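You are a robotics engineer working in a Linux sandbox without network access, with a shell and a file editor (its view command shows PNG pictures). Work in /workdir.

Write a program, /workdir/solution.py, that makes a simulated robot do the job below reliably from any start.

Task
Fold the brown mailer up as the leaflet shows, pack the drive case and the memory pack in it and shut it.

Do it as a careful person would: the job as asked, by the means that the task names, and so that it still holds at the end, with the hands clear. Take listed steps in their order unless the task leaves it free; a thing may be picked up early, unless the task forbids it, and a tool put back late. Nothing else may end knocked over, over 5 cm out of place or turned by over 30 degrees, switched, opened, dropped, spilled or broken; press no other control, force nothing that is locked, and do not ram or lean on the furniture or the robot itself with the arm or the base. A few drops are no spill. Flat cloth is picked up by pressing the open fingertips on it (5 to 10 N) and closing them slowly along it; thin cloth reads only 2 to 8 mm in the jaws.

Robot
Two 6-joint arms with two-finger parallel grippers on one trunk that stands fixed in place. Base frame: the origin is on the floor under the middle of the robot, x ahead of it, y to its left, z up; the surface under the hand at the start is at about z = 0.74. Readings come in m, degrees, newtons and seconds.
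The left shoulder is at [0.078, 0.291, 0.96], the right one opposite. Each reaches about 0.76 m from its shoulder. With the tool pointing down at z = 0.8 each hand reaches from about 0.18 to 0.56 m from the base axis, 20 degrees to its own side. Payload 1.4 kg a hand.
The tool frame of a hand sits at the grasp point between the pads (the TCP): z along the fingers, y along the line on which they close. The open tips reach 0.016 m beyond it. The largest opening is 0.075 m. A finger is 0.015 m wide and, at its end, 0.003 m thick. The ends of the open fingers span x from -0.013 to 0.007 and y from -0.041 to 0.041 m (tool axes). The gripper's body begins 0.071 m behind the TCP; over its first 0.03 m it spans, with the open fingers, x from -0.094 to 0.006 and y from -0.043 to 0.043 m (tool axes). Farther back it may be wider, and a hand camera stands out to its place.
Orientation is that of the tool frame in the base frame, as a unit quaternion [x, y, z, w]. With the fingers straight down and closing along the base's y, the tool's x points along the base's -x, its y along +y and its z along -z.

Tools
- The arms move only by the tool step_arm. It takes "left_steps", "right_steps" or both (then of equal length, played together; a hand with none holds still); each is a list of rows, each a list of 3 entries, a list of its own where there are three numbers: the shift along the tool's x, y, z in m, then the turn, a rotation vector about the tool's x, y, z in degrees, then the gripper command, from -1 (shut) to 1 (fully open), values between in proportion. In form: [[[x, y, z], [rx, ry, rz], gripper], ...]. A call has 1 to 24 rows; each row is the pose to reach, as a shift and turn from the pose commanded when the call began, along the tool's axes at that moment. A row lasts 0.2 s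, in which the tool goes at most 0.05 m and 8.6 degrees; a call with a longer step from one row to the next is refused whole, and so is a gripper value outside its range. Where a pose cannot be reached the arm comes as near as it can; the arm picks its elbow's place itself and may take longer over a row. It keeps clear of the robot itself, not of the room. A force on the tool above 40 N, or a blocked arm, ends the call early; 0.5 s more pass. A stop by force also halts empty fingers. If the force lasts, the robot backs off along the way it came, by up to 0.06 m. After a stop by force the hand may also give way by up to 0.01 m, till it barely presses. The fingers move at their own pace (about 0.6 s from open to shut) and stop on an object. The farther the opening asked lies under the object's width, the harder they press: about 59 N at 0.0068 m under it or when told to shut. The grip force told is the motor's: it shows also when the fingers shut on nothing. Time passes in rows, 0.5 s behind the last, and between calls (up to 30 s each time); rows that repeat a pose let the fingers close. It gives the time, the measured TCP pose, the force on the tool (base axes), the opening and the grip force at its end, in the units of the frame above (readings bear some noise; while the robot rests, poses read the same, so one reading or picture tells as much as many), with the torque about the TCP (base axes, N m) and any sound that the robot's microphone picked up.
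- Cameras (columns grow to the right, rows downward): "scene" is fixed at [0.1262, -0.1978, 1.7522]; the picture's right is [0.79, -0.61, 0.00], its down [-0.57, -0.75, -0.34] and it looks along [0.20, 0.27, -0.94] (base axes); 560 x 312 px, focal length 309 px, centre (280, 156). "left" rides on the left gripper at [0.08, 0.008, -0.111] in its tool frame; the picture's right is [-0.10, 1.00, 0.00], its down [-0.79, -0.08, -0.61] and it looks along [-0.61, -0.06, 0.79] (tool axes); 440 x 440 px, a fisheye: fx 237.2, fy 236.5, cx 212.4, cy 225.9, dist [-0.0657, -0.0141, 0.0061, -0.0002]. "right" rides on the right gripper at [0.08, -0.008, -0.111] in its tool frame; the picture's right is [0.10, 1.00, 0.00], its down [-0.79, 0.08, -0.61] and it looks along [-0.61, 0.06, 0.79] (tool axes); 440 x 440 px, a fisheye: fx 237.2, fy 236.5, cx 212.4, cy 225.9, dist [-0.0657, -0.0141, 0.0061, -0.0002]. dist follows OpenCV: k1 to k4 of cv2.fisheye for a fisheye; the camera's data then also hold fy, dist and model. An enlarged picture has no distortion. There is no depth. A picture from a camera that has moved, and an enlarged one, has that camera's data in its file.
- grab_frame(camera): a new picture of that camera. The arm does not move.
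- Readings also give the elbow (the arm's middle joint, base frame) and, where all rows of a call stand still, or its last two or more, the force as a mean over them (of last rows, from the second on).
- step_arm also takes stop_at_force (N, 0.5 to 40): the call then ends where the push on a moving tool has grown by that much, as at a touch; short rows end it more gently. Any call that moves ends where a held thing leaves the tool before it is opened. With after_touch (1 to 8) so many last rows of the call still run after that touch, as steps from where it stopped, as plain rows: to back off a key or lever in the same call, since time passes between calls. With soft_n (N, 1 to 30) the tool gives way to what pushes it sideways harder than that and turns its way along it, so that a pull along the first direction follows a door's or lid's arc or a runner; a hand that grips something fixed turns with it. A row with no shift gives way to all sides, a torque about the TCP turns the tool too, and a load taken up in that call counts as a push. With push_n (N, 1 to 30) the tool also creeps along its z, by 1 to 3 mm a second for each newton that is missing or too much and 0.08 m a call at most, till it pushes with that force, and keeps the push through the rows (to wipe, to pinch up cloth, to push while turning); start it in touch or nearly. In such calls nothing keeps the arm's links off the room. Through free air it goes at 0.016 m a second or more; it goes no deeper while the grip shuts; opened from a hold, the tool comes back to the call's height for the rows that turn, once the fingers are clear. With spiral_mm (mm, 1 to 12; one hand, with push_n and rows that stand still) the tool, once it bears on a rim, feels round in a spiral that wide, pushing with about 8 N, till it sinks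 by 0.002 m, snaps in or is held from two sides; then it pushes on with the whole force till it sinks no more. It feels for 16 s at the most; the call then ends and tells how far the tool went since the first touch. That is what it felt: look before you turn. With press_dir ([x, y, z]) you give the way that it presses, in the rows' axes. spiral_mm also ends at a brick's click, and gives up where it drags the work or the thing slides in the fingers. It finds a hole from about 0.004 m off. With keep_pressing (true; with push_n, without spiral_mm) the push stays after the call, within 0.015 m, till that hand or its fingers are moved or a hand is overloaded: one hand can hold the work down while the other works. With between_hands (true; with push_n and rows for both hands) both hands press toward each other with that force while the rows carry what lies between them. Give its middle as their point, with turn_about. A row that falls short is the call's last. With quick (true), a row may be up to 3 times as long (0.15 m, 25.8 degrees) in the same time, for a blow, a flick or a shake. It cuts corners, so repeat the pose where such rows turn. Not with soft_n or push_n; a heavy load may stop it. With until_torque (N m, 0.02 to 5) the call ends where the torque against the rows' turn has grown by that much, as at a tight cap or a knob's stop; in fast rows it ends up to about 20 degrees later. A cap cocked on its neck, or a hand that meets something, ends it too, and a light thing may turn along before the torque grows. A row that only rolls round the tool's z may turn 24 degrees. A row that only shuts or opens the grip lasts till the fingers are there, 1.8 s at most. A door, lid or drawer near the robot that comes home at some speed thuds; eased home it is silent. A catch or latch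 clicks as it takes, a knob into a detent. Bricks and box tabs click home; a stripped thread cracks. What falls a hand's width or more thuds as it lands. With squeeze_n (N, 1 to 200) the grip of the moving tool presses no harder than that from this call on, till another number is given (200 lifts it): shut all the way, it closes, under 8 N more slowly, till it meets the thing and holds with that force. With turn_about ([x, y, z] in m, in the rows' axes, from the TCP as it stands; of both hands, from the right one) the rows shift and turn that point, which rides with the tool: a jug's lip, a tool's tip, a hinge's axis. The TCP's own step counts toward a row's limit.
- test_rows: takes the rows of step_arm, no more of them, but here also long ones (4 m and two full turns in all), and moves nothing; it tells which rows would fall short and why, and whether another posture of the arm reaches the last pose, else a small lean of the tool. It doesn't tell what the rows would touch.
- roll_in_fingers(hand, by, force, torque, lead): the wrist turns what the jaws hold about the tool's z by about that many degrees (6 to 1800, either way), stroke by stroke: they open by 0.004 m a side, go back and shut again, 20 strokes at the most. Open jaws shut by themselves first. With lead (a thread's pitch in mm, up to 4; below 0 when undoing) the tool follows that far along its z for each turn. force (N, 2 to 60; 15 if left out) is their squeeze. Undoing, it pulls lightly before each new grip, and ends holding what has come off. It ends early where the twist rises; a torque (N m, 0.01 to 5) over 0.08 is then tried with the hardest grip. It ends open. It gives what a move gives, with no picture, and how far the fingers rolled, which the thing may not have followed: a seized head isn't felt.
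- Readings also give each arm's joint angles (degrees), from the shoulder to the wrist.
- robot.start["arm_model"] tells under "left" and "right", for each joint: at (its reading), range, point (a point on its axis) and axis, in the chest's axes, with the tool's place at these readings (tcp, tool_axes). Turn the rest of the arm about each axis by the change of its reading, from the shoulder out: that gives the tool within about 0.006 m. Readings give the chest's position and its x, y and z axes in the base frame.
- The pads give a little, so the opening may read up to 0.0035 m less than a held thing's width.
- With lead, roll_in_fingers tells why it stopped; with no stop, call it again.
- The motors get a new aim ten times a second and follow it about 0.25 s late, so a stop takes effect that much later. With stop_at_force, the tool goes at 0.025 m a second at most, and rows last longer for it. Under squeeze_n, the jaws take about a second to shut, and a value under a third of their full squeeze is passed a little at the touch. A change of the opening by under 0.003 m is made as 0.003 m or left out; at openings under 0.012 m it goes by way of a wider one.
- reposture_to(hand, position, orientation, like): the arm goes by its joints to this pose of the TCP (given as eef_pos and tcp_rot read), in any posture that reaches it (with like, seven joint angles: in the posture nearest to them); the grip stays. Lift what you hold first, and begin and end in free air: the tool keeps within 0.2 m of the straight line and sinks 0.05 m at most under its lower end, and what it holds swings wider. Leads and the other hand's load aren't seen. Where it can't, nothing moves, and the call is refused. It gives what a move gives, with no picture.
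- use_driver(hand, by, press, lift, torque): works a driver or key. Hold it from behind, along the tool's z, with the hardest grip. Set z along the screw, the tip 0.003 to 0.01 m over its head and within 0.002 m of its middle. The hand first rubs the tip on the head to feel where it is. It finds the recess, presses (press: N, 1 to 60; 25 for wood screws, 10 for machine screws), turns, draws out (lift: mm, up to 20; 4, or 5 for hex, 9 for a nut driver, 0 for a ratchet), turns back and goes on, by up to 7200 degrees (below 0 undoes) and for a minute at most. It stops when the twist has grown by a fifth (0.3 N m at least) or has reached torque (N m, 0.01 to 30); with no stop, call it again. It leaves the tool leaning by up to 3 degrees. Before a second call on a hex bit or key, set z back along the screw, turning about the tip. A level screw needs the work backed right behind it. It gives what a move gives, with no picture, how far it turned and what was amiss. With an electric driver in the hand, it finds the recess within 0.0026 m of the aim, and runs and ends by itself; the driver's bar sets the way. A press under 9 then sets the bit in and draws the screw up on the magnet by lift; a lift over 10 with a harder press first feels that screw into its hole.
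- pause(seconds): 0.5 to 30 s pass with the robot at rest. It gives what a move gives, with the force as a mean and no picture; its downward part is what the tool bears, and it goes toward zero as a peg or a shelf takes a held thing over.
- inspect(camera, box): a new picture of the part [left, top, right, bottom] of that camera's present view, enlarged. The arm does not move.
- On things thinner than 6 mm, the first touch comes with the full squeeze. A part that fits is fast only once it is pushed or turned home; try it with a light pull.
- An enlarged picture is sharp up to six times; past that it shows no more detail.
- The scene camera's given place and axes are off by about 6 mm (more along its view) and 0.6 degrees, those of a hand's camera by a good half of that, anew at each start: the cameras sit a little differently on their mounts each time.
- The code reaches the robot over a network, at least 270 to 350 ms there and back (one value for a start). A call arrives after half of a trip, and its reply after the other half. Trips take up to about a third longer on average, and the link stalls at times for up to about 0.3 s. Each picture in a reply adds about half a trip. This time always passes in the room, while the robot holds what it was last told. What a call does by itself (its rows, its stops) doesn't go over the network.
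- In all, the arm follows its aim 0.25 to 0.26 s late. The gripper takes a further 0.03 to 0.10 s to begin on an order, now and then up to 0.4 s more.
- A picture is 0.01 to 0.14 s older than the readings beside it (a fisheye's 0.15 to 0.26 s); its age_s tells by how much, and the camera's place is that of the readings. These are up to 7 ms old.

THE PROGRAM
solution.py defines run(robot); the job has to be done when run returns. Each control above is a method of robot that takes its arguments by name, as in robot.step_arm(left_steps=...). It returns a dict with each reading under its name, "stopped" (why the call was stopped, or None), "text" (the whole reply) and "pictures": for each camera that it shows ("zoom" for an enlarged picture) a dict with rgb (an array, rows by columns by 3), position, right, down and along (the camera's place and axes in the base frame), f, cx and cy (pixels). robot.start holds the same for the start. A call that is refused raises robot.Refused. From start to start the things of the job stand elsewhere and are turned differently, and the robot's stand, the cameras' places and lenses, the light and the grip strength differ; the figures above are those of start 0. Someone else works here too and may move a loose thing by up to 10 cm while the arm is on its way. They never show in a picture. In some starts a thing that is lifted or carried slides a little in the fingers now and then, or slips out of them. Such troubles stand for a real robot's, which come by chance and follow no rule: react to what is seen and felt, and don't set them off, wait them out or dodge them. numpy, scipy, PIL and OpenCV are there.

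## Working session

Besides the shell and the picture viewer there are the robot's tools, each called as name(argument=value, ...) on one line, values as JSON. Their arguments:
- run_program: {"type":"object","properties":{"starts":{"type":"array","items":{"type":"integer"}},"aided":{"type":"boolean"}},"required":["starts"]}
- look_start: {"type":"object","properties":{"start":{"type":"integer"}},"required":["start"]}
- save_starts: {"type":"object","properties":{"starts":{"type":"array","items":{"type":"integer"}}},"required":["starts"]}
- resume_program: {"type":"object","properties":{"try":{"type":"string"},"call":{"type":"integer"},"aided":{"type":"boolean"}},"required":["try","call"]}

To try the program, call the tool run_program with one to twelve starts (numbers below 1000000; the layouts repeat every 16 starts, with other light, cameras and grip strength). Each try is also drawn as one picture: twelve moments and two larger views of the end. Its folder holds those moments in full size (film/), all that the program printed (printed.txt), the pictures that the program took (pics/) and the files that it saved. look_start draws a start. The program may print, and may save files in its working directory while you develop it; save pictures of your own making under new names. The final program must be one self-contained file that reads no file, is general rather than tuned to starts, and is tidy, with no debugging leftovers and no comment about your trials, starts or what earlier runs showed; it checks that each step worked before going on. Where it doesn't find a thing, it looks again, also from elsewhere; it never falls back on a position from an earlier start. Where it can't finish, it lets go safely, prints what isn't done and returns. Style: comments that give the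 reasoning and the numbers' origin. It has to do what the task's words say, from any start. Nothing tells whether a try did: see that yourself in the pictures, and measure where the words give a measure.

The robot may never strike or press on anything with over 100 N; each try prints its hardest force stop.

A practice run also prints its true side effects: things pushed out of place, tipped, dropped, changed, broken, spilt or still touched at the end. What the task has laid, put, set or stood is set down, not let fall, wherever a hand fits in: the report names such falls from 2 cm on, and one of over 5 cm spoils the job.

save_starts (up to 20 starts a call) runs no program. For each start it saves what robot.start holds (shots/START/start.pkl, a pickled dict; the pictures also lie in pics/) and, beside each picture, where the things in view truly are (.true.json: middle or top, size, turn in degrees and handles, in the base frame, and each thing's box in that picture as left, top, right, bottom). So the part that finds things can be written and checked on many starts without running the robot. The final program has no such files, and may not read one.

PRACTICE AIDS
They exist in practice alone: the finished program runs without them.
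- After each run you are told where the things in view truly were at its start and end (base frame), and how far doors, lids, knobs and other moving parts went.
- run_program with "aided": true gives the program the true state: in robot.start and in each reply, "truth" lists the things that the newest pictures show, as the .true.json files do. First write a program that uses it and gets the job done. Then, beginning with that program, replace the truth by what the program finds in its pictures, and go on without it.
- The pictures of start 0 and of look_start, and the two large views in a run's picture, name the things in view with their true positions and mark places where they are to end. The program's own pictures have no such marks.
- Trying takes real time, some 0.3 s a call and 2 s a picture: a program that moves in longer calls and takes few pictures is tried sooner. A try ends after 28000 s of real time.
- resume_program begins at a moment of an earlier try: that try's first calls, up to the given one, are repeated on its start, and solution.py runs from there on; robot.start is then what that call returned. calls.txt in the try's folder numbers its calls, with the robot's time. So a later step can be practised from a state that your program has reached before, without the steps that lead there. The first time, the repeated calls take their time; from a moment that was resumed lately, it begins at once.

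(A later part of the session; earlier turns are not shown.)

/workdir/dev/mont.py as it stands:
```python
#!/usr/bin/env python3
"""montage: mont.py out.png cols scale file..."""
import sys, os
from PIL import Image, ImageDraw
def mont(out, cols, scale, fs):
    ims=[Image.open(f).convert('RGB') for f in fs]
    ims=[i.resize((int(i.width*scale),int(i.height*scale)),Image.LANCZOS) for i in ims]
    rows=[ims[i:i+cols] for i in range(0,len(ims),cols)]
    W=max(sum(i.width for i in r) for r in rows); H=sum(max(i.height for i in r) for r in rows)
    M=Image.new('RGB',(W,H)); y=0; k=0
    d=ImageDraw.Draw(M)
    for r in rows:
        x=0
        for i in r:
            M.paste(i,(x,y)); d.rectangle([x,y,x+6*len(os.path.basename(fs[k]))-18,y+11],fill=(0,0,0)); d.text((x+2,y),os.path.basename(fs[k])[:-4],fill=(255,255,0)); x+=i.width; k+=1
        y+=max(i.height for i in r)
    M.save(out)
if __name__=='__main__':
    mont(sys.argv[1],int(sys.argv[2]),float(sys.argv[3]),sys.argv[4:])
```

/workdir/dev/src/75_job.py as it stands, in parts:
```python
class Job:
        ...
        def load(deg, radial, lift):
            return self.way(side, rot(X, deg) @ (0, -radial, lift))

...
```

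```bash
cd /workdir; cat dev/src/78_lid.py dev/devutil.py; for e in e23 e26 e29 e30 e32 e34 e35 e36; do echo "#### $e"; cat dev/$e.py; done; cat dev/build.sh
```

```text
class Lid(Job):
    UPRIGHT = Mailer((0, 0, 0)).panel_poses({"back": 90}, np.eye(4))["lid"]

    def on_lid(self, T, deg=None):
        """Carry a pose given for the upright lid along to where the lid leans."""
        lid = self.box.panel_poses(None if deg is None else {"lid": deg})["lid"]
        return lid @ inv(self.box.frame @ self.UPRIGHT) @ T

    def pinch_lid(self, side):
        """Take the upright lid by one wing, with the fingertips reaching past the wing's crease."""
        rig, arm = self.rig, self.arm[side]
        T = self.on_lid(self.box.hand(side, (54, 66, 98), -90, 70, -90))
        before, arm.grip = shifted(T, self.way(side, (0, 85, 20))), grip_for(44)
        rig.move({arm: self.reach(side, before) + stroke(before, T, 15) + [(T, NO_LOAD, SHUT)] * 6})

    def straddle(self, panel, ahead, past, opening):
        """An open hand at a wing or the flap; its near pad ends `ahead` of the lid, `past` the crease."""
        side, at, lean = (1, (54 - ahead, 18, 167 - past), 36) if panel == "flap" else \
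            (panel[1], (54 - ahead, 82 - past, 106), 70 if panel[1] > 0 else 80)
        return self.on_lid(self.box.hand(side, at, -90, lean, -90, (0, -opening / 2, TIP)))

    def crack_at(self, panel, deg, final, clear=0.0):
        """Pose, way to push and grip; from 125 degrees on, the hand goes straight in, 1 mm a degree."""
        arc = min(deg, 125)
        (out, ahead), (back, behind) = polar(41, arc), polar(1, arc - 90)
        off = clear + np.interp(deg, (0, 90, 125), (6, 3, 1.4))
        past, ahead = deg - arc - out - off * back, ahead + off * behind
        ahead = np.interp(deg, (125, 150), (ahead, final - 1.4))
        opening = np.interp(deg, (100, 125, 150), (56, 42, final))
        T = self.straddle(panel, ahead, past, opening)
        way = self.straddle(panel, ahead - behind * (deg < 125), past + back, opening) - T
        return T, unit(way[:3, 3]), grip_for(opening)

    def crack(self, panel, final, force, most, last=150):
        side = 1 if panel == "flap" else panel[1]
        rig, arm = self.rig, self.arm[side]
        first, _, arm.grip = self.crack_at(panel, 0, final, 16)
        before = first @ pose(-25 * Z)
        rig.move({arm: self.reach(side, before) + stroke(before, first, 15)
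                  + [first, self.crack_at(panel, 0, final, 6)[0]]})
        return self.bend(arm, lambda a: self.crack_at(panel, a, final), 0, last, force, most)

    def off(self, panel, final):
        """Open the hand that squeezes a wing or the flap, and draw it off."""
        arm = self.arm[1 if panel == "flap" else panel[1]]
        rows = [(self.straddle(panel, a, p, g), NO_LOAD, grip_for(g)) for a, p, g in (
            (final, 48, final + 2), (45, 48, 52), (60, 46, 70), (60, 40, 70), (60, 20, 70), (60, 0, 70), (60, -25, 70),
            (60, -50, 70))]
        self.push(arm, rows)

    def tuck_hand(self, deg, depth, opening, roll):
        """The left hand's far pad on the lid, `depth` from the flap's crease, rolled forward by `roll`."""
        lid = self.box.panel_poses({"lid": deg})["lid"]
        at = apply(lid, (219.5 - depth, 18, 0))
        T = self.box.hand(1, (0, 0, 0), -90, 36, -90)
        R = rot(self.way(1, -Y), roll) @ T[:3, :3]
        return pose(at - R @ (0, opening / 2, TIP), R), lid[:3, 2], grip_for(opening)

    def wing_finger(self, deg, clear=0.0, lid=None):
        """The right hand's shut fingers on the outside of the right wing."""
        changes = {("wing", -1): deg, "lid": self.box.fold["lid"] if lid is None else lid}
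        P = self.box.panel_poses(changes, np.eye(4))["wing", -1]
        at = apply(P, (180, -121, -clear - np.interp(deg, (0, 90), (7, 2)))) * (1, -1, 1)
        return self.box.hand(-1, at, -90, 65, -90), self.box.frame[:3, :3] @ P[:3, 2], SHUT

    def roof_hand(self, lid, flap, above=0.0, slack=0.0):
        """The left fingertips astride the roof of lid and flap; the near one is 30 mm down the flap."""
        roll = np.arcsin(30 / 34 * np.sin(flap * DEG)) / DEG - 90 + lid
        at = apply(self.box.panel_poses({"lid": lid, "flap": flap})["flap"], (219.5 + 30, 18, 0))
        R = rot(self.way(1, -Y), max(roll, -16)) @ self.box.hand(1, (0, 0, 0), -90, 36, -90)[:3, :3]
        return pose(at + above * Z - R @ (0, -(36 + slack) / 2, TIP), R), -Z, grip_for(36 + slack)

    def flap_pinch(self, lid, flap, lean=45):
        """The left hand on the faces of the flap."""
        flat = Mailer(self.box.place).panel_poses({"back": 90})["flap"]
        T = self.box.hand(1, (54, 25, 167 + 15), -90, lean, -90)
        return self.box.panel_poses({"lid": lid, "flap": flap})["flap"] @ inv(flat) @ T
# ---- development helpers
import pickle, base64
np.set_printoptions(precision=1,suppress=True,linewidth=200)
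def tname(k):
    if isinstance(k,tuple): return 'brown mailer '+('left ' if k[1]>0 else 'right ')+{'outer':'outer wall','top':'wall top','inner':'inner wall','wing':'lid wing'}.get(k[0],k[0])
    return 'brown mailer '+{'front':'front wall','back':'back wall','flap':'tuck flap'}.get(k,k)
def short(k): return (k[0].replace('front ear','fe').replace('back ear','be')+('L' if k[1]>0 else 'R')) if isinstance(k,tuple) else k
def truth_of(r): return {t['name']:t for t in r.get('truth',[])}
def tstr(r,all=False):
    T=truth_of(r); m=T.get('brown mailer')
    s=f"[{m['centre'][0]*1000:.0f} {m['centre'][1]*1000:.0f} {m['centre'][2]*1000:.0f} y{m['yaw']+90:.0f} t{m['tilt']}] " if m else ''
    new=[k for k in PANELS if tname(k) in T and (all or abs(T[tname(k)]['now']-SEEN.get(k,0))>0.9)]
    SEEN.update({k:T[tname(k)]['now'] for k in new})
    return s+' '.join(f"{short(k)}={SEEN[k]:.0f}" for k in new)
SEEN={}
def true_place(r):
    T=truth_of(r); m=T['brown mailer']; return np.array([m['centre'][0]*1000,m['centre'][1]*1000,m['yaw']+90.])
def save_state(rig,name,**kw):
    pickle.dump(dict(arms=[a.__dict__ for a in rig.arms],**kw),open(name+'.pkl','wb'))
def load_state(robot,blob):
    d=pickle.loads(base64.b64decode(blob)); rig=Rig.__new__(Rig); rig.robot=robot; rig.reply=robot.start; rig.arms=[]
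    for x in d['arms']:
        a=Arm.__new__(Arm); a.__dict__.update(x); rig.arms.append(a)
    rig.left,rig.right=rig.arms
    return rig,d
def true_frame(r):
    T=truth_of(r); m=T.get('brown mailer')
    if not m: return None
    A=[(0,0)];B=[m['centre'][:2]]
    for k,p in (('front',(-54,0)),('back',(54,0)),(('outer',1),(0,93)),(('outer',-1),(0,-93))):
        if tname(k) in T: A.append(p);B.append(T[tname(k)]['pivot'][:2])
    A=np.array(A,float);B=np.array(B)*1000; a=A-A.mean(0);b=B-B.mean(0); y0=(m['yaw']+90)*DEG
    yaw=np.degrees(np.arctan2((a[:,0]*b[:,1]-a[:,1]*b[:,0]).sum()+8000*np.sin(y0),(a*b).sum()+8000*np.cos(y0)))
    return on_table(*(B.mean(0)-rot(Z,yaw)[:2,:2]@A.mean(0)),yaw)
def from_truth(box,r):
    F=true_frame(r)
    if F is not None:
        if not hasattr(box,'G'): box.G=box.frame@inv(F)
        F=box.G@F; box.place=np.r_[F[:2,3],np.degrees(np.arctan2(F[1,0],F[0,0]))]
    T=truth_of(r)
    for k in box.fold:
        if tname(k) in T: box.fold[k]=T[tname(k)]['now']
def peek(rig,box,label='',cam='scene'):
    r=rig.robot.grab_frame(camera=cam); was=box.place.copy(); from_truth(box,r); print(label,box.place,'err',was-box.place,tstr(r))
def note(rig,box,arm,label,pt=(0,0,TIP)):
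    print('  ',label,apply(inv(box.frame),apply(arm.true_pose(),pt)),box.frame[:3,:3].T@arm.force,tstr(rig.reply))
def boxed(d):
    b=Mailer.__new__(Mailer); b.__dict__.update(d['box']); return b
def resync(rig,arm):
    rig.take(rig.robot.start); arm.sent,arm.aim,arm.goal=arm.q.copy(),arm.q.copy(),arm.true_pose(); arm.grip=grip_for(arm.opening)
def tab(r,s=1):
    T=truth_of(r)
    try: o,t,i=(T[tname((k,s))]['now'] for k in ('outer','top','inner'))
    except KeyError: return None
    return o,t,i,np.array([93,1.4])+polar(61.2,o)+polar(6.8,o+t)+polar(61.8,o+t+i)
#### e23
def roll(rig,box,J,side):
    arm=J.arm[side]
    first=J.side_hand(side,238,6,0,50); over=shifted(first,60*Z)
    rig.move({arm:rig.swing(arm,over)+stroke(over,first,15)})
    for k,P in enumerate(J.roll_path()):
        n=(24,7,3,3)[k]
        for i in range(0,len(P),n):
            rig.move({arm:[(J.side_hand(side,*p[:4]),J.way(side,(0,*p[4:])),grip_for(p[2])) for p in P[i:i+n]]})
            note(rig,box,arm,np.round(P[i:i+n][-1][:4]),(0,side*arm.opening/2,TIP))
        if k==1: J.dwell(3); peek(rig,box,'up',arm.name)
    T=J.side_hand(side,89,19,0,0)
    rig.move({arm:[(T,-4*Z,SHUT)]*5}); note(rig,box,arm,'shut'); print(arm.opening)
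    rig.move({arm:[(T,NO_LOAD,grip_for(34))]*4+stroke(T,T@pose(-85*Z),20)})
    peek(rig,box,'rolled',arm.name)
def run(robot):
    rig,d=load_state(robot,STATE); L,R=rig.arms; box=boxed(d); J=Job(rig,box)
    from_truth(box,rig.reply)
    J.hold_floor(-1,(0,15),-20,20,-80,20)
    from_truth(box,rig.reply)
    J.open_side(1); peek(rig,box,'opened')
    J.pinch_side(1)
    rise(rig,R,60)
    J.get_under_lid(); peek(rig,box,'under')
    J.crease_front(); peek(rig,box,'front creased')
    J.crease_back(); peek(rig,box,'back creased')
    rise(rig,L,70); rig.move({L:rig.swing(L,box.hand(1,(-90,140,100),-80,30,-70))})
    rise(rig,R,60)
    save_state(rig,'s1',box=box.__dict__)
    J.hold_floor(-1,(20,15),-30,30,-90,26); note(rig,box,R,'hold'); from_truth(box,rig.reply)
    J.overfold_front(148,17); rise(rig,L,70); peek(rig,box,'front')
    rise(rig,R,80); rig.move({R:rig.swing(R,box.hand(-1,(60,190,130),0,50,-90))})
    J.hold_floor(1,(0,145),0,32,-73,24); note(rig,box,L,'hold'); peek(rig,box,'held')
    J.overfold_back(148,12); peek(rig,box,'back')
    rise(rig,L,70); peek(rig,box,'free')
    save_state(rig,'s2',box=box.__dict__)
    rig.move({R:rig.swing(R,box.hand(-1,(-20,170,150),-60,30,-90))})
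    J.pinch_front(-1); peek(rig,box,'pinched')
    J.carry(-1,(420,0,0)); J.press(-1,14); peek(rig,box,'moved')
    J.fold_ear('back',1,146); peek(rig,box,'back ear')
    J.nudge_lid(1); peek(rig,box,'nudged')
    J.fold_ear('front',1,134); peek(rig,box,'front ear')
    save_state(rig,'s3',box=box.__dict__)
    roll(rig,box,J,1)
    save_state(rig,'s4',box=box.__dict__)
#### e26
def roll(rig,box,J,side):
    arm=J.arm[side]
    first=J.side_hand(side,238,6,0,50); over=shifted(first,60*Z)
    rig.move({arm:rig.swing(arm,over)+stroke(over,first,15)})
    for k,P in enumerate(J.roll_path()):
        n=(24,7,3,3)[k]
        for i in range(0,len(P),n):
            rig.move({arm:[(J.side_hand(side,*p[:4]),J.way(side,(0,*p[4:])),grip_for(p[2])) for p in P[i:i+n]]})
            note(rig,box,arm,np.round(P[i:i+n][-1][:4]),(0,side*arm.opening/2,TIP))
        if k==1: J.dwell(3); peek(rig,box,'up',arm.name)
    T=J.side_hand(side,89,19,0,0)
    rig.move({arm:[(T,-4*Z,SHUT)]*5}); note(rig,box,arm,'shut'); print(arm.opening)
    rig.move({arm:[(T,NO_LOAD,grip_for(34))]*4+stroke(T,T@pose(-85*Z),20)})
    peek(rig,box,'rolled',arm.name)
def run(robot):
    rig,d=load_state(robot,STATE); L,R=rig.arms; box=boxed(d); J=Job(rig,box)
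    J.hold_floor(-1,(20,15),-30,30,-90,24); note(rig,box,R,'hold'); from_truth(box,rig.reply)
    J.overfold_front(9); rise(rig,L,30); peek(rig,box,'front')
    rise(rig,R,30); J.go(-1,box.hand(-1,(60,190,130),0,50,-90))
    J.hold_floor(1,(0,145),0,32,-73,24); note(rig,box,L,'hold'); peek(rig,box,'held')
    J.overfold_back(9); peek(rig,box,'back')
    rise(rig,L,70); peek(rig,box,'free')
    save_state(rig,'s2',box=box.__dict__)
    J.pinch_front(-1); peek(rig,box,'pinched')
    J.carry(-1,(420,0,0)); J.press(-1,14); peek(rig,box,'moved')
    J.fold_ear('back',1,146); peek(rig,box,'back ear')
    J.fold_ear('front',1,134); peek(rig,box,'front ear')
    J.nudge_lid(1); peek(rig,box,'nudged')
    save_state(rig,'s3',box=box.__dict__)
#### e29
def run(robot):
    rig,d=load_state(robot,STATE); L,R=rig.arms; box=boxed(d); J=Job(rig,box)
    J.get_under_side(1); print(R.force)
    J.roll_side(1); print(R.force)
    print(J.click_tabs(1)); print(R.force)
    J.press(-1,0); J.let_go(-1,70); peek(rig,box,'left done')
    J.carry(1,(420,0,0)); J.press(1,10); peek(rig,box,'moved')
    save_state(rig,'s4',box=box.__dict__)
    J.fold_ear('back',-1,146); peek(rig,box,'back ear')
    J.fold_ear('front',-1,134); peek(rig,box,'front ear')
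    flat=L.goal; high=J.tipped(np.array([0,94,0]),-12,0)@flat
    rig.move({L:[flat]+stroke(flat,high,12,3)}); peek(rig,box,'tipped'); box.place=np.array([420.,0,0])
    J.get_under_side(-1)
    rig.move({L:stroke(high,flat,12,2)}); J.press(1,12); peek(rig,box,'down')
    save_state(rig,'s5',box=box.__dict__)
    J.roll_side(-1)
    print(J.click_tabs(-1)); peek(rig,box,'right done')
    save_state(rig,'s6',box=box.__dict__)
#### e30
def run(robot):
    rig,d=load_state(robot,STATE); L,R=rig.arms; box=boxed(d); J=Job(rig,box); rig.take(robot.start)
    print(box.place); J.follow(1)
    if J.roll_side(-1):
        print(J.click_tabs(-1))
    J.follow(1); J.follow(-1); peek(rig,box,'right done')
    J.press(1,0); J.follow(1); J.follow(-1); peek(rig,box,'right done')
    save_state(rig,'s6',box=box.__dict__)
#### e32
def run(robot):
    rig,d=load_state(robot,STATE); L,R=rig.arms; box=boxed(d); J=Lid(rig,box); rig.take(robot.start)
    J.let_go(1,70); J.took(-1)
    J.carry(-1,(368,0,0)); J.let_go(-1,70); J.holder=None; peek(rig,box,'free')
    J.pinch_lid(-1); peek(rig,box,f'lid {R.opening}'); J.took(-1); J.press(-1,5)
    save_state(rig,'s7',box=box.__dict__)
    J.crack(('wing',1),32,3,8); print(L.opening)
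    J.push(L,[(L.goal,NO_LOAD,L.grip)]*2); J.dwell(6); note(rig,box,L,f'dwelt {L.opening}')
    J.off(('wing',1),32); peek(rig,box,'wing')
    if not 80<box.fold['wing',1]<97: return
    save_state(rig,'s8',box=box.__dict__)
    J.crack('flap',32,5.5,10)
    J.push(L,[(J.straddle('flap',g-1.4,45,g),NO_LOAD,SHUT) for g in (32,24,16,9,9,9)]); peek(rig,box,f'flap {L.opening}')
    if not 2<L.opening<14 or box.fold['wing',1]<80: return
    T=R.goal; rig.move({R:[T,T]+[(T,NO_LOAD,grip_for(20))]*3+stroke(T,shifted(T,J.way(-1,(0,90,20))),20)}); peek(rig,box,'R off')
    J.took(1); J.press(1,6)
    first=J.wing_finger(0,16)[0]; before=first@pose(-40*Z)
    rig.move({R:J.reach(-1,before,SHUT)+stroke(before,first,15)+[first,J.wing_finger(0,6)[0]]})
    _,f=J.bend(R,J.wing_finger,0,105,3,7); peek(rig,box,'wing')
    save_state(rig,'s9',box=box.__dict__)
    H=inv(box.panel_poses()['lid'])@L.goal
    for aa in (steps(0,16,4),steps(16,32,4),steps(32,50,4)):
        rig.move({L:[(box.panel_poses({'lid':a})['lid']@H,-6*Z) for a in aa],R:[(T,2.5*w) for T,w,_ in (J.wing_finger(103,0,a) for a in aa)]}); note(rig,box,R,aa[-1])
    rig.move({R:stroke(R.goal,shifted(R.goal,J.way(-1,(0,90,40))),15)}); peek(rig,box,'leant')
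    if box.fold['lid']<38 or box.fold['wing',1]<80: return
    save_state(rig,'s10',box=box.__dict__)
    J.holder=None
    def rows(*rs): 
        out=[]
        for r,f in rs:
            T,w,g=J.tuck_hand(*r); out.append((T,f*w,g))
        return out
    J.push(L,rows(((52,43,16,48),3),((53,40,22,42),3),((54,36,27,36),3),((55,32,30,30),3),((55,30,30,28),3))); note(rig,box,L,f'55 {L.opening}')
    J.push(L,rows(((59,30,31,29),4),((63,30,32,31),4),((66,30,33,32),4))); note(rig,box,L,f'66 {L.opening}')
    J.push(L,rows(*[((67,30,g,r),4) for g,r in ((35,25),(40,18),(50,10),(60,4),(70,0),(70,0))])); note(rig,box,L,f'open {L.opening}')
    J.bend(L,lambda a:J.tuck_hand(a,27,70,0),67,94,4,12,10)
    J.dwell(8); note(rig,box,L,'dwelt')
    rig.move({L:[(L.goal,-3*Z),L.goal]+stroke(L.goal,shifted(L.goal,70*Z),8)}); peek(rig,box,'free')
    J.dwell(10); peek(rig,box,'later')
#### e34
def run(robot):
    rig,d=load_state(robot,STATE); L,R=rig.arms; box=boxed(d); J=Lid(rig,box); rig.take(robot.start)
    H=inv(box.panel_poses()['lid'])@L.goal
    lean=lambda a,f:(box.panel_poses({'lid':a})['lid']@H,-f*Z)
    rig.move({L:[lean(a,6) for a in steps(49,58,4)]}); J.dwell(5); note(rig,box,L,'58')
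    rig.move({L:[lean(a,np.interp(a,(34,58),(1,6))) for a in steps(58,34,4)]}); note(rig,box,L,'34')
    T=L.goal; sgn=np.sign(T[:3,1]@box.panel_poses({'lid':34})['lid'][:3,2])
    rows=[(T@pose(sgn*(g-9)*0.42*Y),NO_LOAD,grip_for(g)) for g in steps(9,72,5)]
    rig.move({L:rows+rows[-1:]}); note(rig,box,L,'open')
    rig.move({L:stroke(L.goal,L.goal@pose(-75*Z),12)}); peek(rig,box,'off')
    save_state(rig,'s11',box=box.__dict__)
    a0=box.fold['lid']
    def row(a,fl,f,ab=0):
        T,w,g=J.roof_hand(a,fl,ab); return T,f*w,g
    first=row(a0,103,0,35); L.grip=first[2]
    rig.move({L:stroke(L.goal,first[0],12)+[first]+[row(a0,103,0,h) for h in steps(35,0,7)]+[row(a0,103,2),row(a0,103,3)]}); note(rig,box,L,'on')
    for aa in (steps(a0,44,3),steps(44,54,3),steps(54,68,3)):
        rig.move({L:[row(a,np.interp(a,(42,54,68),(103,122,116)),4) for a in aa]}); note(rig,box,L,f'{aa[-1]} {L.opening}')
    def trow(*r):
        T,w,g=J.tuck_hand(*r); return T,-4*Z,g
    rig.move({L:[trow(68,28,32,r) for r in steps(36,0,6)]+[trow(69,28,g,-(g-32)/3) for g in steps(32,60,4)]}); note(rig,box,L,'rolled')
    J.bend(L,lambda a:J.tuck_hand(a,28,60,-9),69,96,4,12,10)
    J.dwell(8); note(rig,box,L,'dwelt')
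    rig.move({L:[(L.goal,-3*Z),L.goal]+stroke(L.goal,shifted(L.goal,70*Z),8)}); peek(rig,box,'free')
    J.dwell(10); peek(rig,box,'later')
#### e35
def run(robot):
    rig,d=load_state(robot,STATE); L,R=rig.arms; box=boxed(d); J=Lid(rig,box); rig.take(robot.start)
    J.took(-1); J.press(-1,5)
    J.crack('flap',32,6,10,110); J.dwell(4); note(rig,box,L,'dwelt')
    J.push(L,[(T,f*w,g) for (T,w,g),f in ((J.crack_at('flap',a,32),np.interp(a,(70,100),(0,2))) for a in steps(110,45,9))]); peek(rig,box,'flap')
    T=J.flap_pinch(0,60); before=T@pose(-70*Z)
    rig.move({L:J.reach(1,before,grip_for(44))+[before]+stroke(before,T,15)+[(T,NO_LOAD,SHUT)]*6}); peek(rig,box,f'pinched {L.opening}')
    if not 1<L.opening<4 or box.fold['wing',1]<80: return
    T=R.goal; rig.move({R:[T,T]+[(T,NO_LOAD,grip_for(20))]*3+stroke(T,shifted(T,J.way(-1,(0,90,20))),20)}); peek(rig,box,'R off')
    J.took(1); J.press(1,7)
    first=J.wing_finger(0,16)[0]; before=first@pose(-40*Z)
    rig.move({R:J.reach(-1,before,SHUT)+stroke(before,first,15)+[first,J.wing_finger(0,6)[0]]})
    _,f=J.bend(R,J.wing_finger,0,100,3,7); peek(rig,box,'wing')
    save_state(rig,'s9',box=box.__dict__)
    H=inv(box.panel_poses()['flap'])@L.goal; roll=box.fold['flap']+box.fold['lid']
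    def lean(a,f):
        P=box.panel_poses({'lid':a,'flap':roll-a})
        return P['flap']@H, f*P['lid'][:3,2]-min(7,f/np.tan(max(a,1)*DEG))*P['lid'][:3,0]
    for aa in (steps(0,16,4),steps(16,32,4),steps(32,50,4)):
        rig.move({L:[lean(a,min(3.2,a/5)) for a in aa],R:[(T,2*w) for T,w,_ in (J.wing_finger(96,0,a) for a in aa)]}); note(rig,box,R,aa[-1])
    rig.move({R:stroke(R.goal,shifted(R.goal,J.way(-1,(0,90,40))),15)}); J.dwell(4); peek(rig,box,'leant')
    if box.fold['lid']<38 or box.fold['wing',1]<80: return
    rig.move({L:[lean(a,np.interp(a,(30,50),(0.5,2.5))) for a in steps(50,30,4)]}); note(rig,box,L,'30')
    rows=[(L.goal,NO_LOAD,grip_for(g)) for g in steps(3,72,10)]
    rig.move({L:rows+rows[-1:]}); note(rig,box,L,'open')
    rig.move({L:stroke(L.goal,L.goal@pose(-70*Z),12)}); peek(rig,box,'off')
    save_state(rig,'s11',box=box.__dict__)
    a0,f0=box.fold['lid'],box.fold['flap']
    def row(a,fl,f,ab=0):
        T,w,g=J.roof_hand(a,fl,ab); return T,f*w,g
    first=row(a0,f0,0,30)
    rig.move({L:J.reach(1,first[0],first[2])+[first]+[row(a0,f0,0,h) for h in steps(30,0,7)]+[row(a0,f0,1.5)]}); note(rig,box,L,'on')
    for aa in (steps(a0,40,2),steps(40,48,2),steps(48,56,2),steps(56,68,3)):
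        rig.move({L:[row(a,np.interp(a,(a0+5,54,68),(f0,112,108)),np.interp(a,(a0,50),(1.5,3))) for a in aa]}); note(rig,box,L,f'{aa[-1]} {L.opening}')
    def trow(*r):
        T,w,g=J.tuck_hand(*r); return T,-3.5*Z,g
    rig.move({L:[trow(68,28,35,r) for r in steps(32,0,6)]+[trow(69,28,g,-(g-35)/3) for g in steps(35,60,4)]}); note(rig,box,L,'rolled')
    J.bend(L,lambda a:J.tuck_hand(a,28,60,-9),69,92,4,10,10)
    rig.move({L:[(L.goal,-8*Z)]}); J.dwell(8); note(rig,box,L,'dwelt')
    rig.move({L:[(L.goal,-3*Z),L.goal]+stroke(L.goal,shifted(L.goal,70*Z),8)}); peek(rig,box,'free')
    J.dwell(20); peek(rig,box,'later')
#### e36
def run(robot):
    rig,d=load_state(robot,STATE); L,R=rig.arms; box=boxed(d); J=Lid(rig,box); rig.take(robot.start)
    H=inv(box.panel_poses()['flap'])@L.goal; roll=box.fold['flap']+box.fold['lid']
    def lean(a,f):
        P=box.panel_poses({'lid':a,'flap':roll+a/12-a})
        return P['flap']@H, f*P['lid'][:3,2]-min(7,f/np.tan(max(a,1)*DEG))*P['lid'][:3,0]
    for aa in (steps(0,12,4),steps(12,24,4),steps(24,36,4)):
        rig.move({L:[lean(a,np.interp(a,(0,14,36),(0.5,3.5,5.5))) for a in aa],R:[(T,2*w) for T,w,_ in (J.wing_finger(96,0,a) for a in aa)]}); note(rig,box,L,aa[-1]); print(apply(inv(box.frame),apply(L.goal,TIP*Z)),apply(inv(box.frame),apply(L.loaded_pose(),TIP*Z)))
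    rig.move({R:stroke(R.goal,shifted(R.goal,J.way(-1,(0,90,40))),15)}); f=J.bend(L,lambda a:(lean(a,1)[0],unit(lean(a,1)[1]+0.3*box.panel_poses({'lid':a})['lid'][:3,2]),SHUT),36,54,8,12,7)[1]; J.dwell(4); peek(rig,box,'leant')
    rig.move({L:[lean(a,np.interp(a,(30,54),(0.3,3))) for a in steps(54,30,3)]}); note(rig,box,L,'22')
    rows=[(L.goal,NO_LOAD,grip_for(g)) for g in steps(3,72,10)]
    rig.move({L:rows+rows[-1:]}); note(rig,box,L,'open')
    rig.move({L:stroke(L.goal,L.goal@pose(-70*Z),12)}); peek(rig,box,'off')
    save_state(rig,'s11',box=box.__dict__)
    a0,f0=box.fold['lid'],box.fold['flap']
    if a0>45 or f0<25 or box.fold['wing',-1]<80: return
    def row(a,fl,f,ab=0):
        T,w,g=J.roof_hand(a,fl,ab,np.interp(a,(a0,a0+12),(12,0))); return T,f*w,g
    first=row(a0,f0,0,30)
    rig.move({L:J.reach(1,first[0],first[2])+[first]+[row(a0,f0,0,h) for h in steps(30,0,7)]+[row(a0,f0,1.5)]}); note(rig,box,L,'on')
    for aa in (steps(a0,42,1),steps(42,48,1.5),steps(48,56,2),steps(56,68,3)):
        rig.move({L:[row(a,np.interp(a,(a0,42,54,68),(f0,88,108,106)),np.interp(a,(a0,45),(1,2.5))) for a in aa]}); note(rig,box,L,f'{aa[-1]} {L.opening}')
    def trow(*r):
        T,w,g=J.tuck_hand(*r); return T,-3.5*Z,g
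    rig.move({L:[trow(68,28,36,r) for r in steps(32,0,6)]+[trow(69,28,g,-(g-35)/3) for g in steps(35,60,4)]}); note(rig,box,L,'rolled')
    J.bend(L,lambda a:J.tuck_hand(a,28,60,-9),69,92,4,10,10)
    rig.move({L:[(L.goal,-8*Z)]}); J.dwell(8); note(rig,box,L,'dwelt')
    rig.move({L:[(L.goal,-3*Z),L.goal]+stroke(L.goal,shifted(L.goal,70*Z),8)}); peek(rig,box,'free')
    J.dwell(20); peek(rig,box,'later')
#!/bin/bash
# build.sh experiment.py [state.pkl]
cd /workdir
cat dev/src/[1-8]*.py dev/devutil.py > solution.py
if [ -n "$2" ]; then echo "STATE='$(base64 -w0 $2)'" >> solution.py; fi
cat $1 >> solution.py
python3 -m py_compile solution.py
```

View /workdir/start0/pics/000_scene.png

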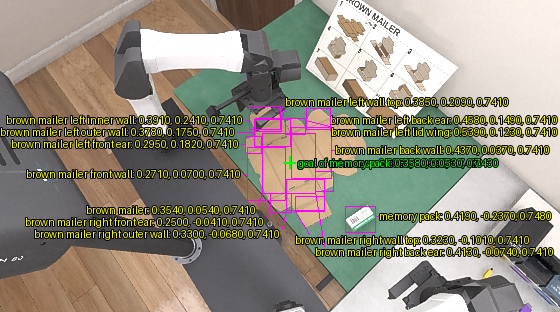

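```bash
cd /workdir; cat dev/off.py dev/clear.py dev/p10.py dev/pr.sh dev/last.sh; ls runs | tail -5; ls runs/064_start3; python3 - <<'E'
import json
d=json.load(open('/workdir/shots/3/pics/000_scene.true.json')) if __import__('os').path.exists('/workdir/shots/3/pics/000_scene.true.json') else None
print(json.dumps(d)[:5000])
E
```

```text
# offline access to the sources
import glob,pickle
exec(''.join(open(f).read() for f in sorted(glob.glob('/workdir/dev/src/[1-8]*.py')))+open('/workdir/dev/devutil.py').read())
def offline(path):
    class Rb: start={}
    return load_state(Rb,base64.b64encode(open(path,'rb').read()))
# offline clearance checks: exec after off.py
from scipy.spatial import cKDTree
def box_pts(x0,x1,y0,y1,z0,z1,st=8):
    g=[np.linspace(a,b,max(2,int((b-a)/st)+1)) for a,b in ((x0,x1),(y0,y1),(z0,z1))]
    P=np.stack(np.meshgrid(*g,indexing='ij'),-1).reshape(-1,3)
    return P[(P[:,0]==x0)|(P[:,0]==x1)|(P[:,1]==y0)|(P[:,1]==y1)|(P[:,2]==z0)|(P[:,2]==z1)]
def _finger():
    out=[]
    for z in np.r_[np.arange(16,-30,-2.),np.arange(-30,-72,-4.)]:
        x0=np.interp(z,[-71,-50,-28,16],[-94,-94,-48,-5]); t=np.interp(z,[-71,-62,-45,-16,-9,16],[30,30,21,8.7,6.4,2.4])
        for x in np.linspace(x0,6.5,max(3,int((6.5-x0)/4))): out+=[(x,0,z),(x,t,z)]
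    return np.array(out)
FING=_finger()
BODY=np.r_[box_pts(-94,6,-48,48,-105,-71),box_pts(-78,-10,-34,34,-160,-105)]
def hand_parts(arm,T,g):
    cam=np.r_[box_pts(70,100,-16,16,-138,-102)+(0,8*arm.side,0),box_pts(-10,70,-8,8,-135,-118)]
    f=FING+(0,g/2,0); F=np.r_[f,f*(1,-1,1)]; tip=F[:,2]>6
    return {'tip':apply(T,F[tip]),'fing':apply(T,F[~tip]),'body':apply(T,BODY),'cam':apply(T,cam)}
def link_pts(arm,q):
    T,p,a=arm.chain(q+arm.bend(q,arm.way,arm.error)); F=arm.foot(arm.error)
    L=[p[2],p[3],p[4],apply(T,(-44,0,-150))]
    return apply(F,np.concatenate([np.linspace(a,b,12) for a,b in zip(L,L[1:])]))
def poly_dist(poly,Q):
    a=np.array(poly,float); b=np.roll(a,-1,0); d=b-a
    t=np.clip(((Q[:,None]-a)*d).sum(2)/(d*d).sum(1),0,1); D=np.linalg.norm(Q[:,None]-a-t[...,None]*d,axis=2).min(1)
    up=(a[:,1]>Q[:,1:2])!=(b[:,1]>Q[:,1:2]); xx=a[:,0]+(Q[:,1:2]-a[:,1])*d[:,0]/np.where(d[:,1]==0,1e-9,d[:,1])
    return np.where((up&(Q[:,:1]<xx)).sum(1)%2==1,-D,D)
def panel_gap(box,P,far=40):
    res={}
    for k,T in box.panel_poses(None,getattr(box,'F',None)).items():
        Q=apply(inv(T),P); h=np.abs(Q[:,2]-THICK/2)-THICK/2; near=h<far
        if not near.any(): continue
        d=poly_dist(PANELS[k][3],Q[near,:2]); res[k]=np.hypot(np.maximum(d,0),np.maximum(h[near],0)).min()
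    return res
SPH=np.array([(86,7,-121,33),(30,0,-128,30),(-34,0,-60,85),(-35,0,-155,57),(0,-32,0,35),(0,32,0,35)],float)
def body_gap(arm,T):
    P=apply(T,SPH[:,:3]); a=P[:,0]-146; b=np.maximum(P[:,2]-850,798-P[:,2])
    return (np.hypot(np.maximum(a,0),np.maximum(b,0))+np.minimum(np.maximum(a,b),0)-SPH[:,3]).min()
def report(rig,box,hands,label='',lim=8):
    """hands: {arm:(T,opening)}"""
    s=label; clouds={}
    for arm,(T,g) in hands.items():
        q,m=arm.angles_for(T,getattr(arm,'last',arm.aim))
        if m>1: q,m=arm.angles_for(T,arm.home)
        if m<1: arm.last=q
        parts=hand_parts(arm,T,g); lk=link_pts(arm,q); clouds[arm]=(np.concatenate(list(parts.values())),lk)
        s+=f" | {arm.name[0].upper()} q={np.degrees(q).round().astype(int).tolist()}"+(f" MISS {m:.0f}" if m>1 else '')
        for n,P in parts.items():
            near=[f"{short(k)}:{v:.0f}" for k,v in panel_gap(box,P).items() if v<(lim if n!='tip' else 3)]
            if n!='tip' and P[:,2].min()-TABLE<(lim if n!='fing' else 1): near.append(f"table:{P[:,2].min()-TABLE:.0f}")
            if near: s+=f" {n}({','.join(near)})"
        near=[f"{short(k)}:{v-40:.0f}" for k,v in panel_gap(box,lk,70).items() if v<60]
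        if near: s+=f" link({','.join(near)})"
        d=body_gap(arm,T)
        if d<30: s+=f" base:{d:.0f}"
    if len(clouds)==2:
        (A,la),(B,lb)=clouds.values(); ta,tb=cKDTree(A),cKDTree(B)
        s+=f" | hands {ta.query(B)[0].min():.0f} links {min(ta.query(lb)[0].min()-38,tb.query(la)[0].min()-38,cKDTree(la).query(lb)[0].min()-76):.0f}"
    print(s)
def draw(rig,box,hands,name='/workdir/pics/m.png',sc=1.0):
    ims=[]; c=np.r_[box.place[:2],TABLE]
    for ax in ((-Y,-X,(300,260)),(X,-Z,(300,400)),(-Y,-Z,(300,400))):
        im=np.full((460,600,3),255,np.uint8); pr=lambda P:(np.c_[(P-c)@ax[0],(P-c)@ax[1]]*sc+ax[2]).round().astype(np.int32)
        for arm,(T,g) in hands.items():
            for p in pr(np.concatenate(list(hand_parts(arm,T,g).values()))): cv2.circle(im,tuple(map(int,p)),0,(200,0,0) if arm.side>0 else (0,0,200))
            cv2.polylines(im,[pr(link_pts(arm,arm.angles_for(T,getattr(arm,'last',arm.aim))[0]))],False,(120,120,120),3)
        for k,T in box.panel_poses().items(): cv2.polylines(im,[pr(apply(T,np.c_[np.array(PANELS[k][3]),np.full(len(PANELS[k][3]),1.4)]))],True,(0,110,160),1)
        ims.append(im)
    cv2.imwrite(name,np.hstack(ims))
def _grid(poly,st=5):
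    a=np.array(poly,float); lo,hi=a.min(0),a.max(0)
    G=np.stack(np.meshgrid(np.arange(lo[0],hi[0],st),np.arange(lo[1],hi[1],st)),-1).reshape(-1,2)
    G=np.r_[G[poly_dist(poly,G)<0],along_edges([poly+poly[:1]],st)[0]]
    return np.c_[G,np.full(len(G),1.4)]
GRID={k:_grid(p[3]) for k,p in PANELS.items()}
def cloud(folds,skip=()):
    """raised parts of the mailer, in its own frame (with table at TABLE)"""
    b=Mailer((0,0,0)); out=[np.array([[0,0,-1e3]])]
    for f in folds:
        for k,T in b.panel_poses(f).items():
            if k not in skip: P=apply(T,GRID[k]); out.append(P[P[:,2]>TABLE+5])
    return np.concatenate(out)
def hand_cloud(arm,T,g): return np.concatenate(list(hand_parts(arm,T,g).values()))
def margins(arm,T0,places):
    worst=1e9; base=1e9
    for pl in places:
        T=on_table(*pl)@inv(on_table(0,0,0))@T0; q,m=arm.angles_for(T,arm.home)
        if m>1: return -m,0
        worst=min(worst,np.degrees(np.minimum(q-arm.low,arm.high-q)).min(),np.degrees(q[2])-20)
        A=np.r_[apply(T,[(100,0,-120),(-94,0,-90),(0,45,-90),(0,-45,-90)])]; K=link_pts(arm,q)
        dd=lambda A:np.hypot(np.maximum(A[:,0]-135,0),np.maximum(np.abs(A[:,2]-895)-25,0)).min()
        base=min(base,body_gap(arm,T))
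    return worst,base
def search(arm,make,ranges,obst,others=None,g=0,places=((335,0,-15),(430,0,-15)),n=400,cost=lambda x:0,seed=0):
    """make(box,x)->T or list of T; maximise clearance"""
    rng=np.random.default_rng(seed); lo,hi=np.array(ranges,float).T; b=Mailer((0,0,0)); to=cKDTree(obst); th=cKDTree(others) if others is not None else None
    def ev(x,bar):
        Ts=make(b,x); Ts=Ts if isinstance(Ts,list) else [Ts]; c=h=t=99
        for T in Ts:
            p=hand_parts(arm,T,g); F=p['fing']; Ft=apply(inv(T),F)[:,2]; A=np.r_[p['body'],p['cam']]
            c=min(c,to.query(A,distance_upper_bound=60)[0].min(),(to.query(F,distance_upper_bound=60)[0]*np.maximum(1,40/(16-Ft))).min())
            t=min(t,A[:,2].min()-TABLE-3,((F[:,2]-TABLE)*np.maximum(1,60/(16-Ft))).min())
            if th is not None: h=min(h,th.query(np.r_[A,F],distance_upper_bound=99)[0].min())
        sc=lambda j,bs:min(c/15,t/12,h/40,j/15,bs/30,1.3)+0.02*min(c/15,2)+0.02*min(h/40,2)-cost(x)
        if sc(99,99)<bar: return -9,None
        j,bs=np.min([margins(arm,T,places) for T in Ts],0)
        return sc(j,bs),dict(card=c,table=t,hand=h,joint=j,base=bs)
    best=(-9,None,lo)
    for i in range(n):
        x=rng.uniform(lo,hi) if i<n//2 else np.clip(best[2]+rng.normal(size=len(lo))*(hi-lo)*rng.choice([.02,.06]),lo,hi)
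        s,info=ev(x,best[0])
        if s>best[0]: best=(s,info,x)
    print(round(best[0],2),best[2].round(),{k:round(float(v)) for k,v in best[1].items()}); return best[2]

def about(b,a):
    c=np.array([-54,0,1.4]); Rm=rot(-Y,a); b.F=b.frame@pose(c-Rm@c,Rm)
def touching(b,name,P,lo,hi,also=()):
    """largest fold angle (from hi down) at which cloud P touches the panel"""
    for f in np.arange(hi,lo,-1.):
        b.fold[name]=f; g=panel_gap(b,P)
        if min(g.get(k,9) for k in (name,*also))<0.5: break
    return f
exec(open('/workdir/dev/off.py').read()); exec(open('/workdir/dev/clear.py').read())
rig,d=offline('/workdir/runs/054_start3/s6.pkl'); L,R=rig.arms; box=boxed(d); J=Lid(rig,box)
base={(k,s):90 for k in ('outer','top','inner','front ear','back ear') for s in (1,-1)}; base.update(front=90,back=89,lid=0,flap=0)
box.place[:]=(400,0,0); box.fold.update(base)
H=J.on_lid(box.hand(-1,(54,66,98),-90,70,-90))
g=lambda x:(x[0],37.5*(x[2]+1))
for a in (0,45,90,125,150):
    box.fold['wing',1]=min(a,145); report(rig,box,{R:(H,3),L:g(J.crack_at(('wing',1),a,32))},f'wingL {a}')
box.fold['wing',1]=88
report(rig,box,{L:(J.straddle(('wing',1),60,46,70),70)},'off')
for a in (0,45,90,125,150):
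    box.fold['flap']=min(a,145); report(rig,box,{R:(H,3),L:g(J.crack_at('flap',a,32))},f'flap {a}')
box.fold['flap']=172
H=J.straddle('flap',8,45,9.5)
for a in (0,45,90,125,150):
    box.fold['wing',-1]=min(a,145); report(rig,box,{L:(H,9.5),R:g(J.crack_at(('wing',-1),a,32))},f'wingR {a}')
box.fold['wing',-1]=88
for a,fl,dp,op,ro in ((0,172,45,9.5,0),(30,172,45,9.5,30),(52,172,45,9.5,52),(55,125,30,30,28),(66,116,30,33,32),(68,100,30,70,0),(90,90,25,70,0)):
    box.fold['lid']=a; box.fold['flap']=fl; report(rig,box,{L:g(J.tuck_hand(a,dp,op,ro))},f'lid {a}')
#!/bin/bash
# pr.sh [regex of truth items to drop] : last run's print, shortened
d=$(ls -dt /workdir/runs/*/ | head -1)
sed -E "s/ (${1:-xx})[LR]?=-?[0-9]+//g" $d/printed.txt | cut -c1-190
#!/bin/bash
# last.sh cols scale [n last pictures] [run dir]: montage of the program's pictures
cd /workdir; d=${4:-$(ls -dt runs/*/ | head -1)}
python3 dev/mont.py pics/m.png $1 $2 $(ls $d/pics/*.png | tail -${3:-8})
060_start3
061_start3
062_start3
063_start3
064_start3
calls.txt
film
film.png
pics
printed.txt
s11.pkl
solution.py
{"time_s": 0.0, "things": [{"name": "brown mailer", "centre": [0.383, -0.011, 0.741], "size": [0.186, 0.108, 0.003], "yaw": -83.0, "tilt": 0, "foot_top_z": [0.74, 0.743], "box": [249, 140, 313, 205]}, {"name": "drive case", "centre": [0.408, 0.301, 0.748], "size": [0.104, 0.038, 0.016], "yaw": -161.0, "tilt": 0, "foot_top_z": [0.74, 0.756]}, {"name": "brown mailer inside", "top": [0.387, -0.011, 0.743], "size": [0.142, 0.081], "yaw": -83.0}, {"name": "memory pack", "centre": [0.384, -0.375, 0.748], "size": [0.084, 0.044, 0.017], "yaw": -52.0, "tilt": 0, "foot_top_z": [0.74, 0.757], "box": [336, 262, 369, 288]}, {"name": "brown mailer right inner wall", "centre": [0.408, -0.201, 0.741], "handles": [[0.411,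 -0.223, 0.741]], "moves": "turns", "axis": [-0.99, -0.13, 0.0], "pivot": [0.404, -0.171, 0.741], "now": 0.0, "shut_open": [90.0, 0.0]}, {"name": "brown mailer right wall top", "centre": [0.404, -0.168, 0.741], "moves": "turns", "axis": [-0.99, -0.13, 0.0], "pivot": [0.404, -0.164, 0.741], "now": 0.0, "shut_open": [90.0, 0.0]}, {"name": "brown mailer right front ear", "centre": [0.316, -0.135, 0.741], "handles": [[0.322, -0.152, 0.741]], "moves": "turns", "axis": [-0.99, -0.13, 0.0], "pivot": [0.311, -0.111, 0.741], "now": -0.0, "shut_open": [90.0, 0.0], "box": [273, 205, 297, 227]}, {"name": "brown mailer right outer wall", "centre": [0.4, -0.134, 0.741], "moves": "turns", "axis": [-0.99, -0.13, 0.0], "pivot": [0.396, -0.104, 0.741], "now": -0.0, "shut_open": [90.0, 0.0], "box": [288, 198, 309, 220]}, {"name": "brown mailer left front ear", "centre": [0.286, 0.091, 0.741], "handles": [[0.288, 0.109, 0.741]], "moves": "turns", "axis": [0.99, 0.13, 0.0], "pivot": [0.287, 0.067, 0.741], "now": -0.0, "shut_open": [90.0, 0.0], "box": [229, 151, 248, 173]}, {"name": "brown mailer right back ear", "centre": [0.481, -0.113, 0.741], "handles": [[0.479, -0.132, 0.741]], "moves": "turns", "axis": [-0.99, -0.13, 0.0], "pivot": [0.48, -0.089, 0.741], "now": 0.0, "shut_open": [90.0, 0.0]}, {"name": "brown mailer left outer wall", "centre": [0.367, 0.112, 0.741], "moves": "turns", "axis": [0.99, 0.13, 0.0], "pivot": [0.371, 0.081, 0.741], "now": -0.0, "shut_open": [90.0, 0.0], "box": [237, 126, 275, 160]}, {"name": "brown mailer left wall top", "centre": [0.363, 0.145, 0.741], "moves": "turns", "axis": [0.99, 0.13, 0.0], "pivot": [0.363, 0.142, 0.741], "now": 0.0, "shut_open": [90.0, 0.0], "box": [237, 126, 262, 146]}, {"name": "brown mailer left inner wall", "centre": [0.358, 0.178,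 0.741], "handles": [[0.356, 0.2, 0.741]], "moves": "turns", "axis": [0.99, 0.13, 0.0], "pivot": [0.362, 0.149, 0.741], "now": 0.0, "shut_open": [90.0, 0.0], "box": [229, 121, 261, 145]}, {"name": "brown mailer front wall", "centre": [0.3, -0.022, 0.741], "moves": "turns", "axis": [-0.13, 0.99, 0.0], "pivot": [0.33, -0.018, 0.741], "now": 0.0, "shut_open": [90.0, 0.0], "box": [234, 161, 287, 218]}, {"name": "brown mailer back wall", "centre": [0.467, 0.0, 0.741], "moves": "turns", "axis": [0.13, -0.99, 0.0], "pivot": [0.437, -0.004, 0.741], "now": -0.0, "shut_open": [90.0, 0.0], "box": [276, 129, 327, 182]}, {"name": "brown mailer left back ear", "centre": [0.451, 0.112, 0.741], "handles": [[0.445, 0.13, 0.741]], "moves": "turns", "axis": [0.99, 0.13, 0.0], "pivot": [0.456, 0.089, 0.741], "now": 0.0, "shut_open": [90.0, 0.0], "box": [267, 122, 289, 140]}]}
```

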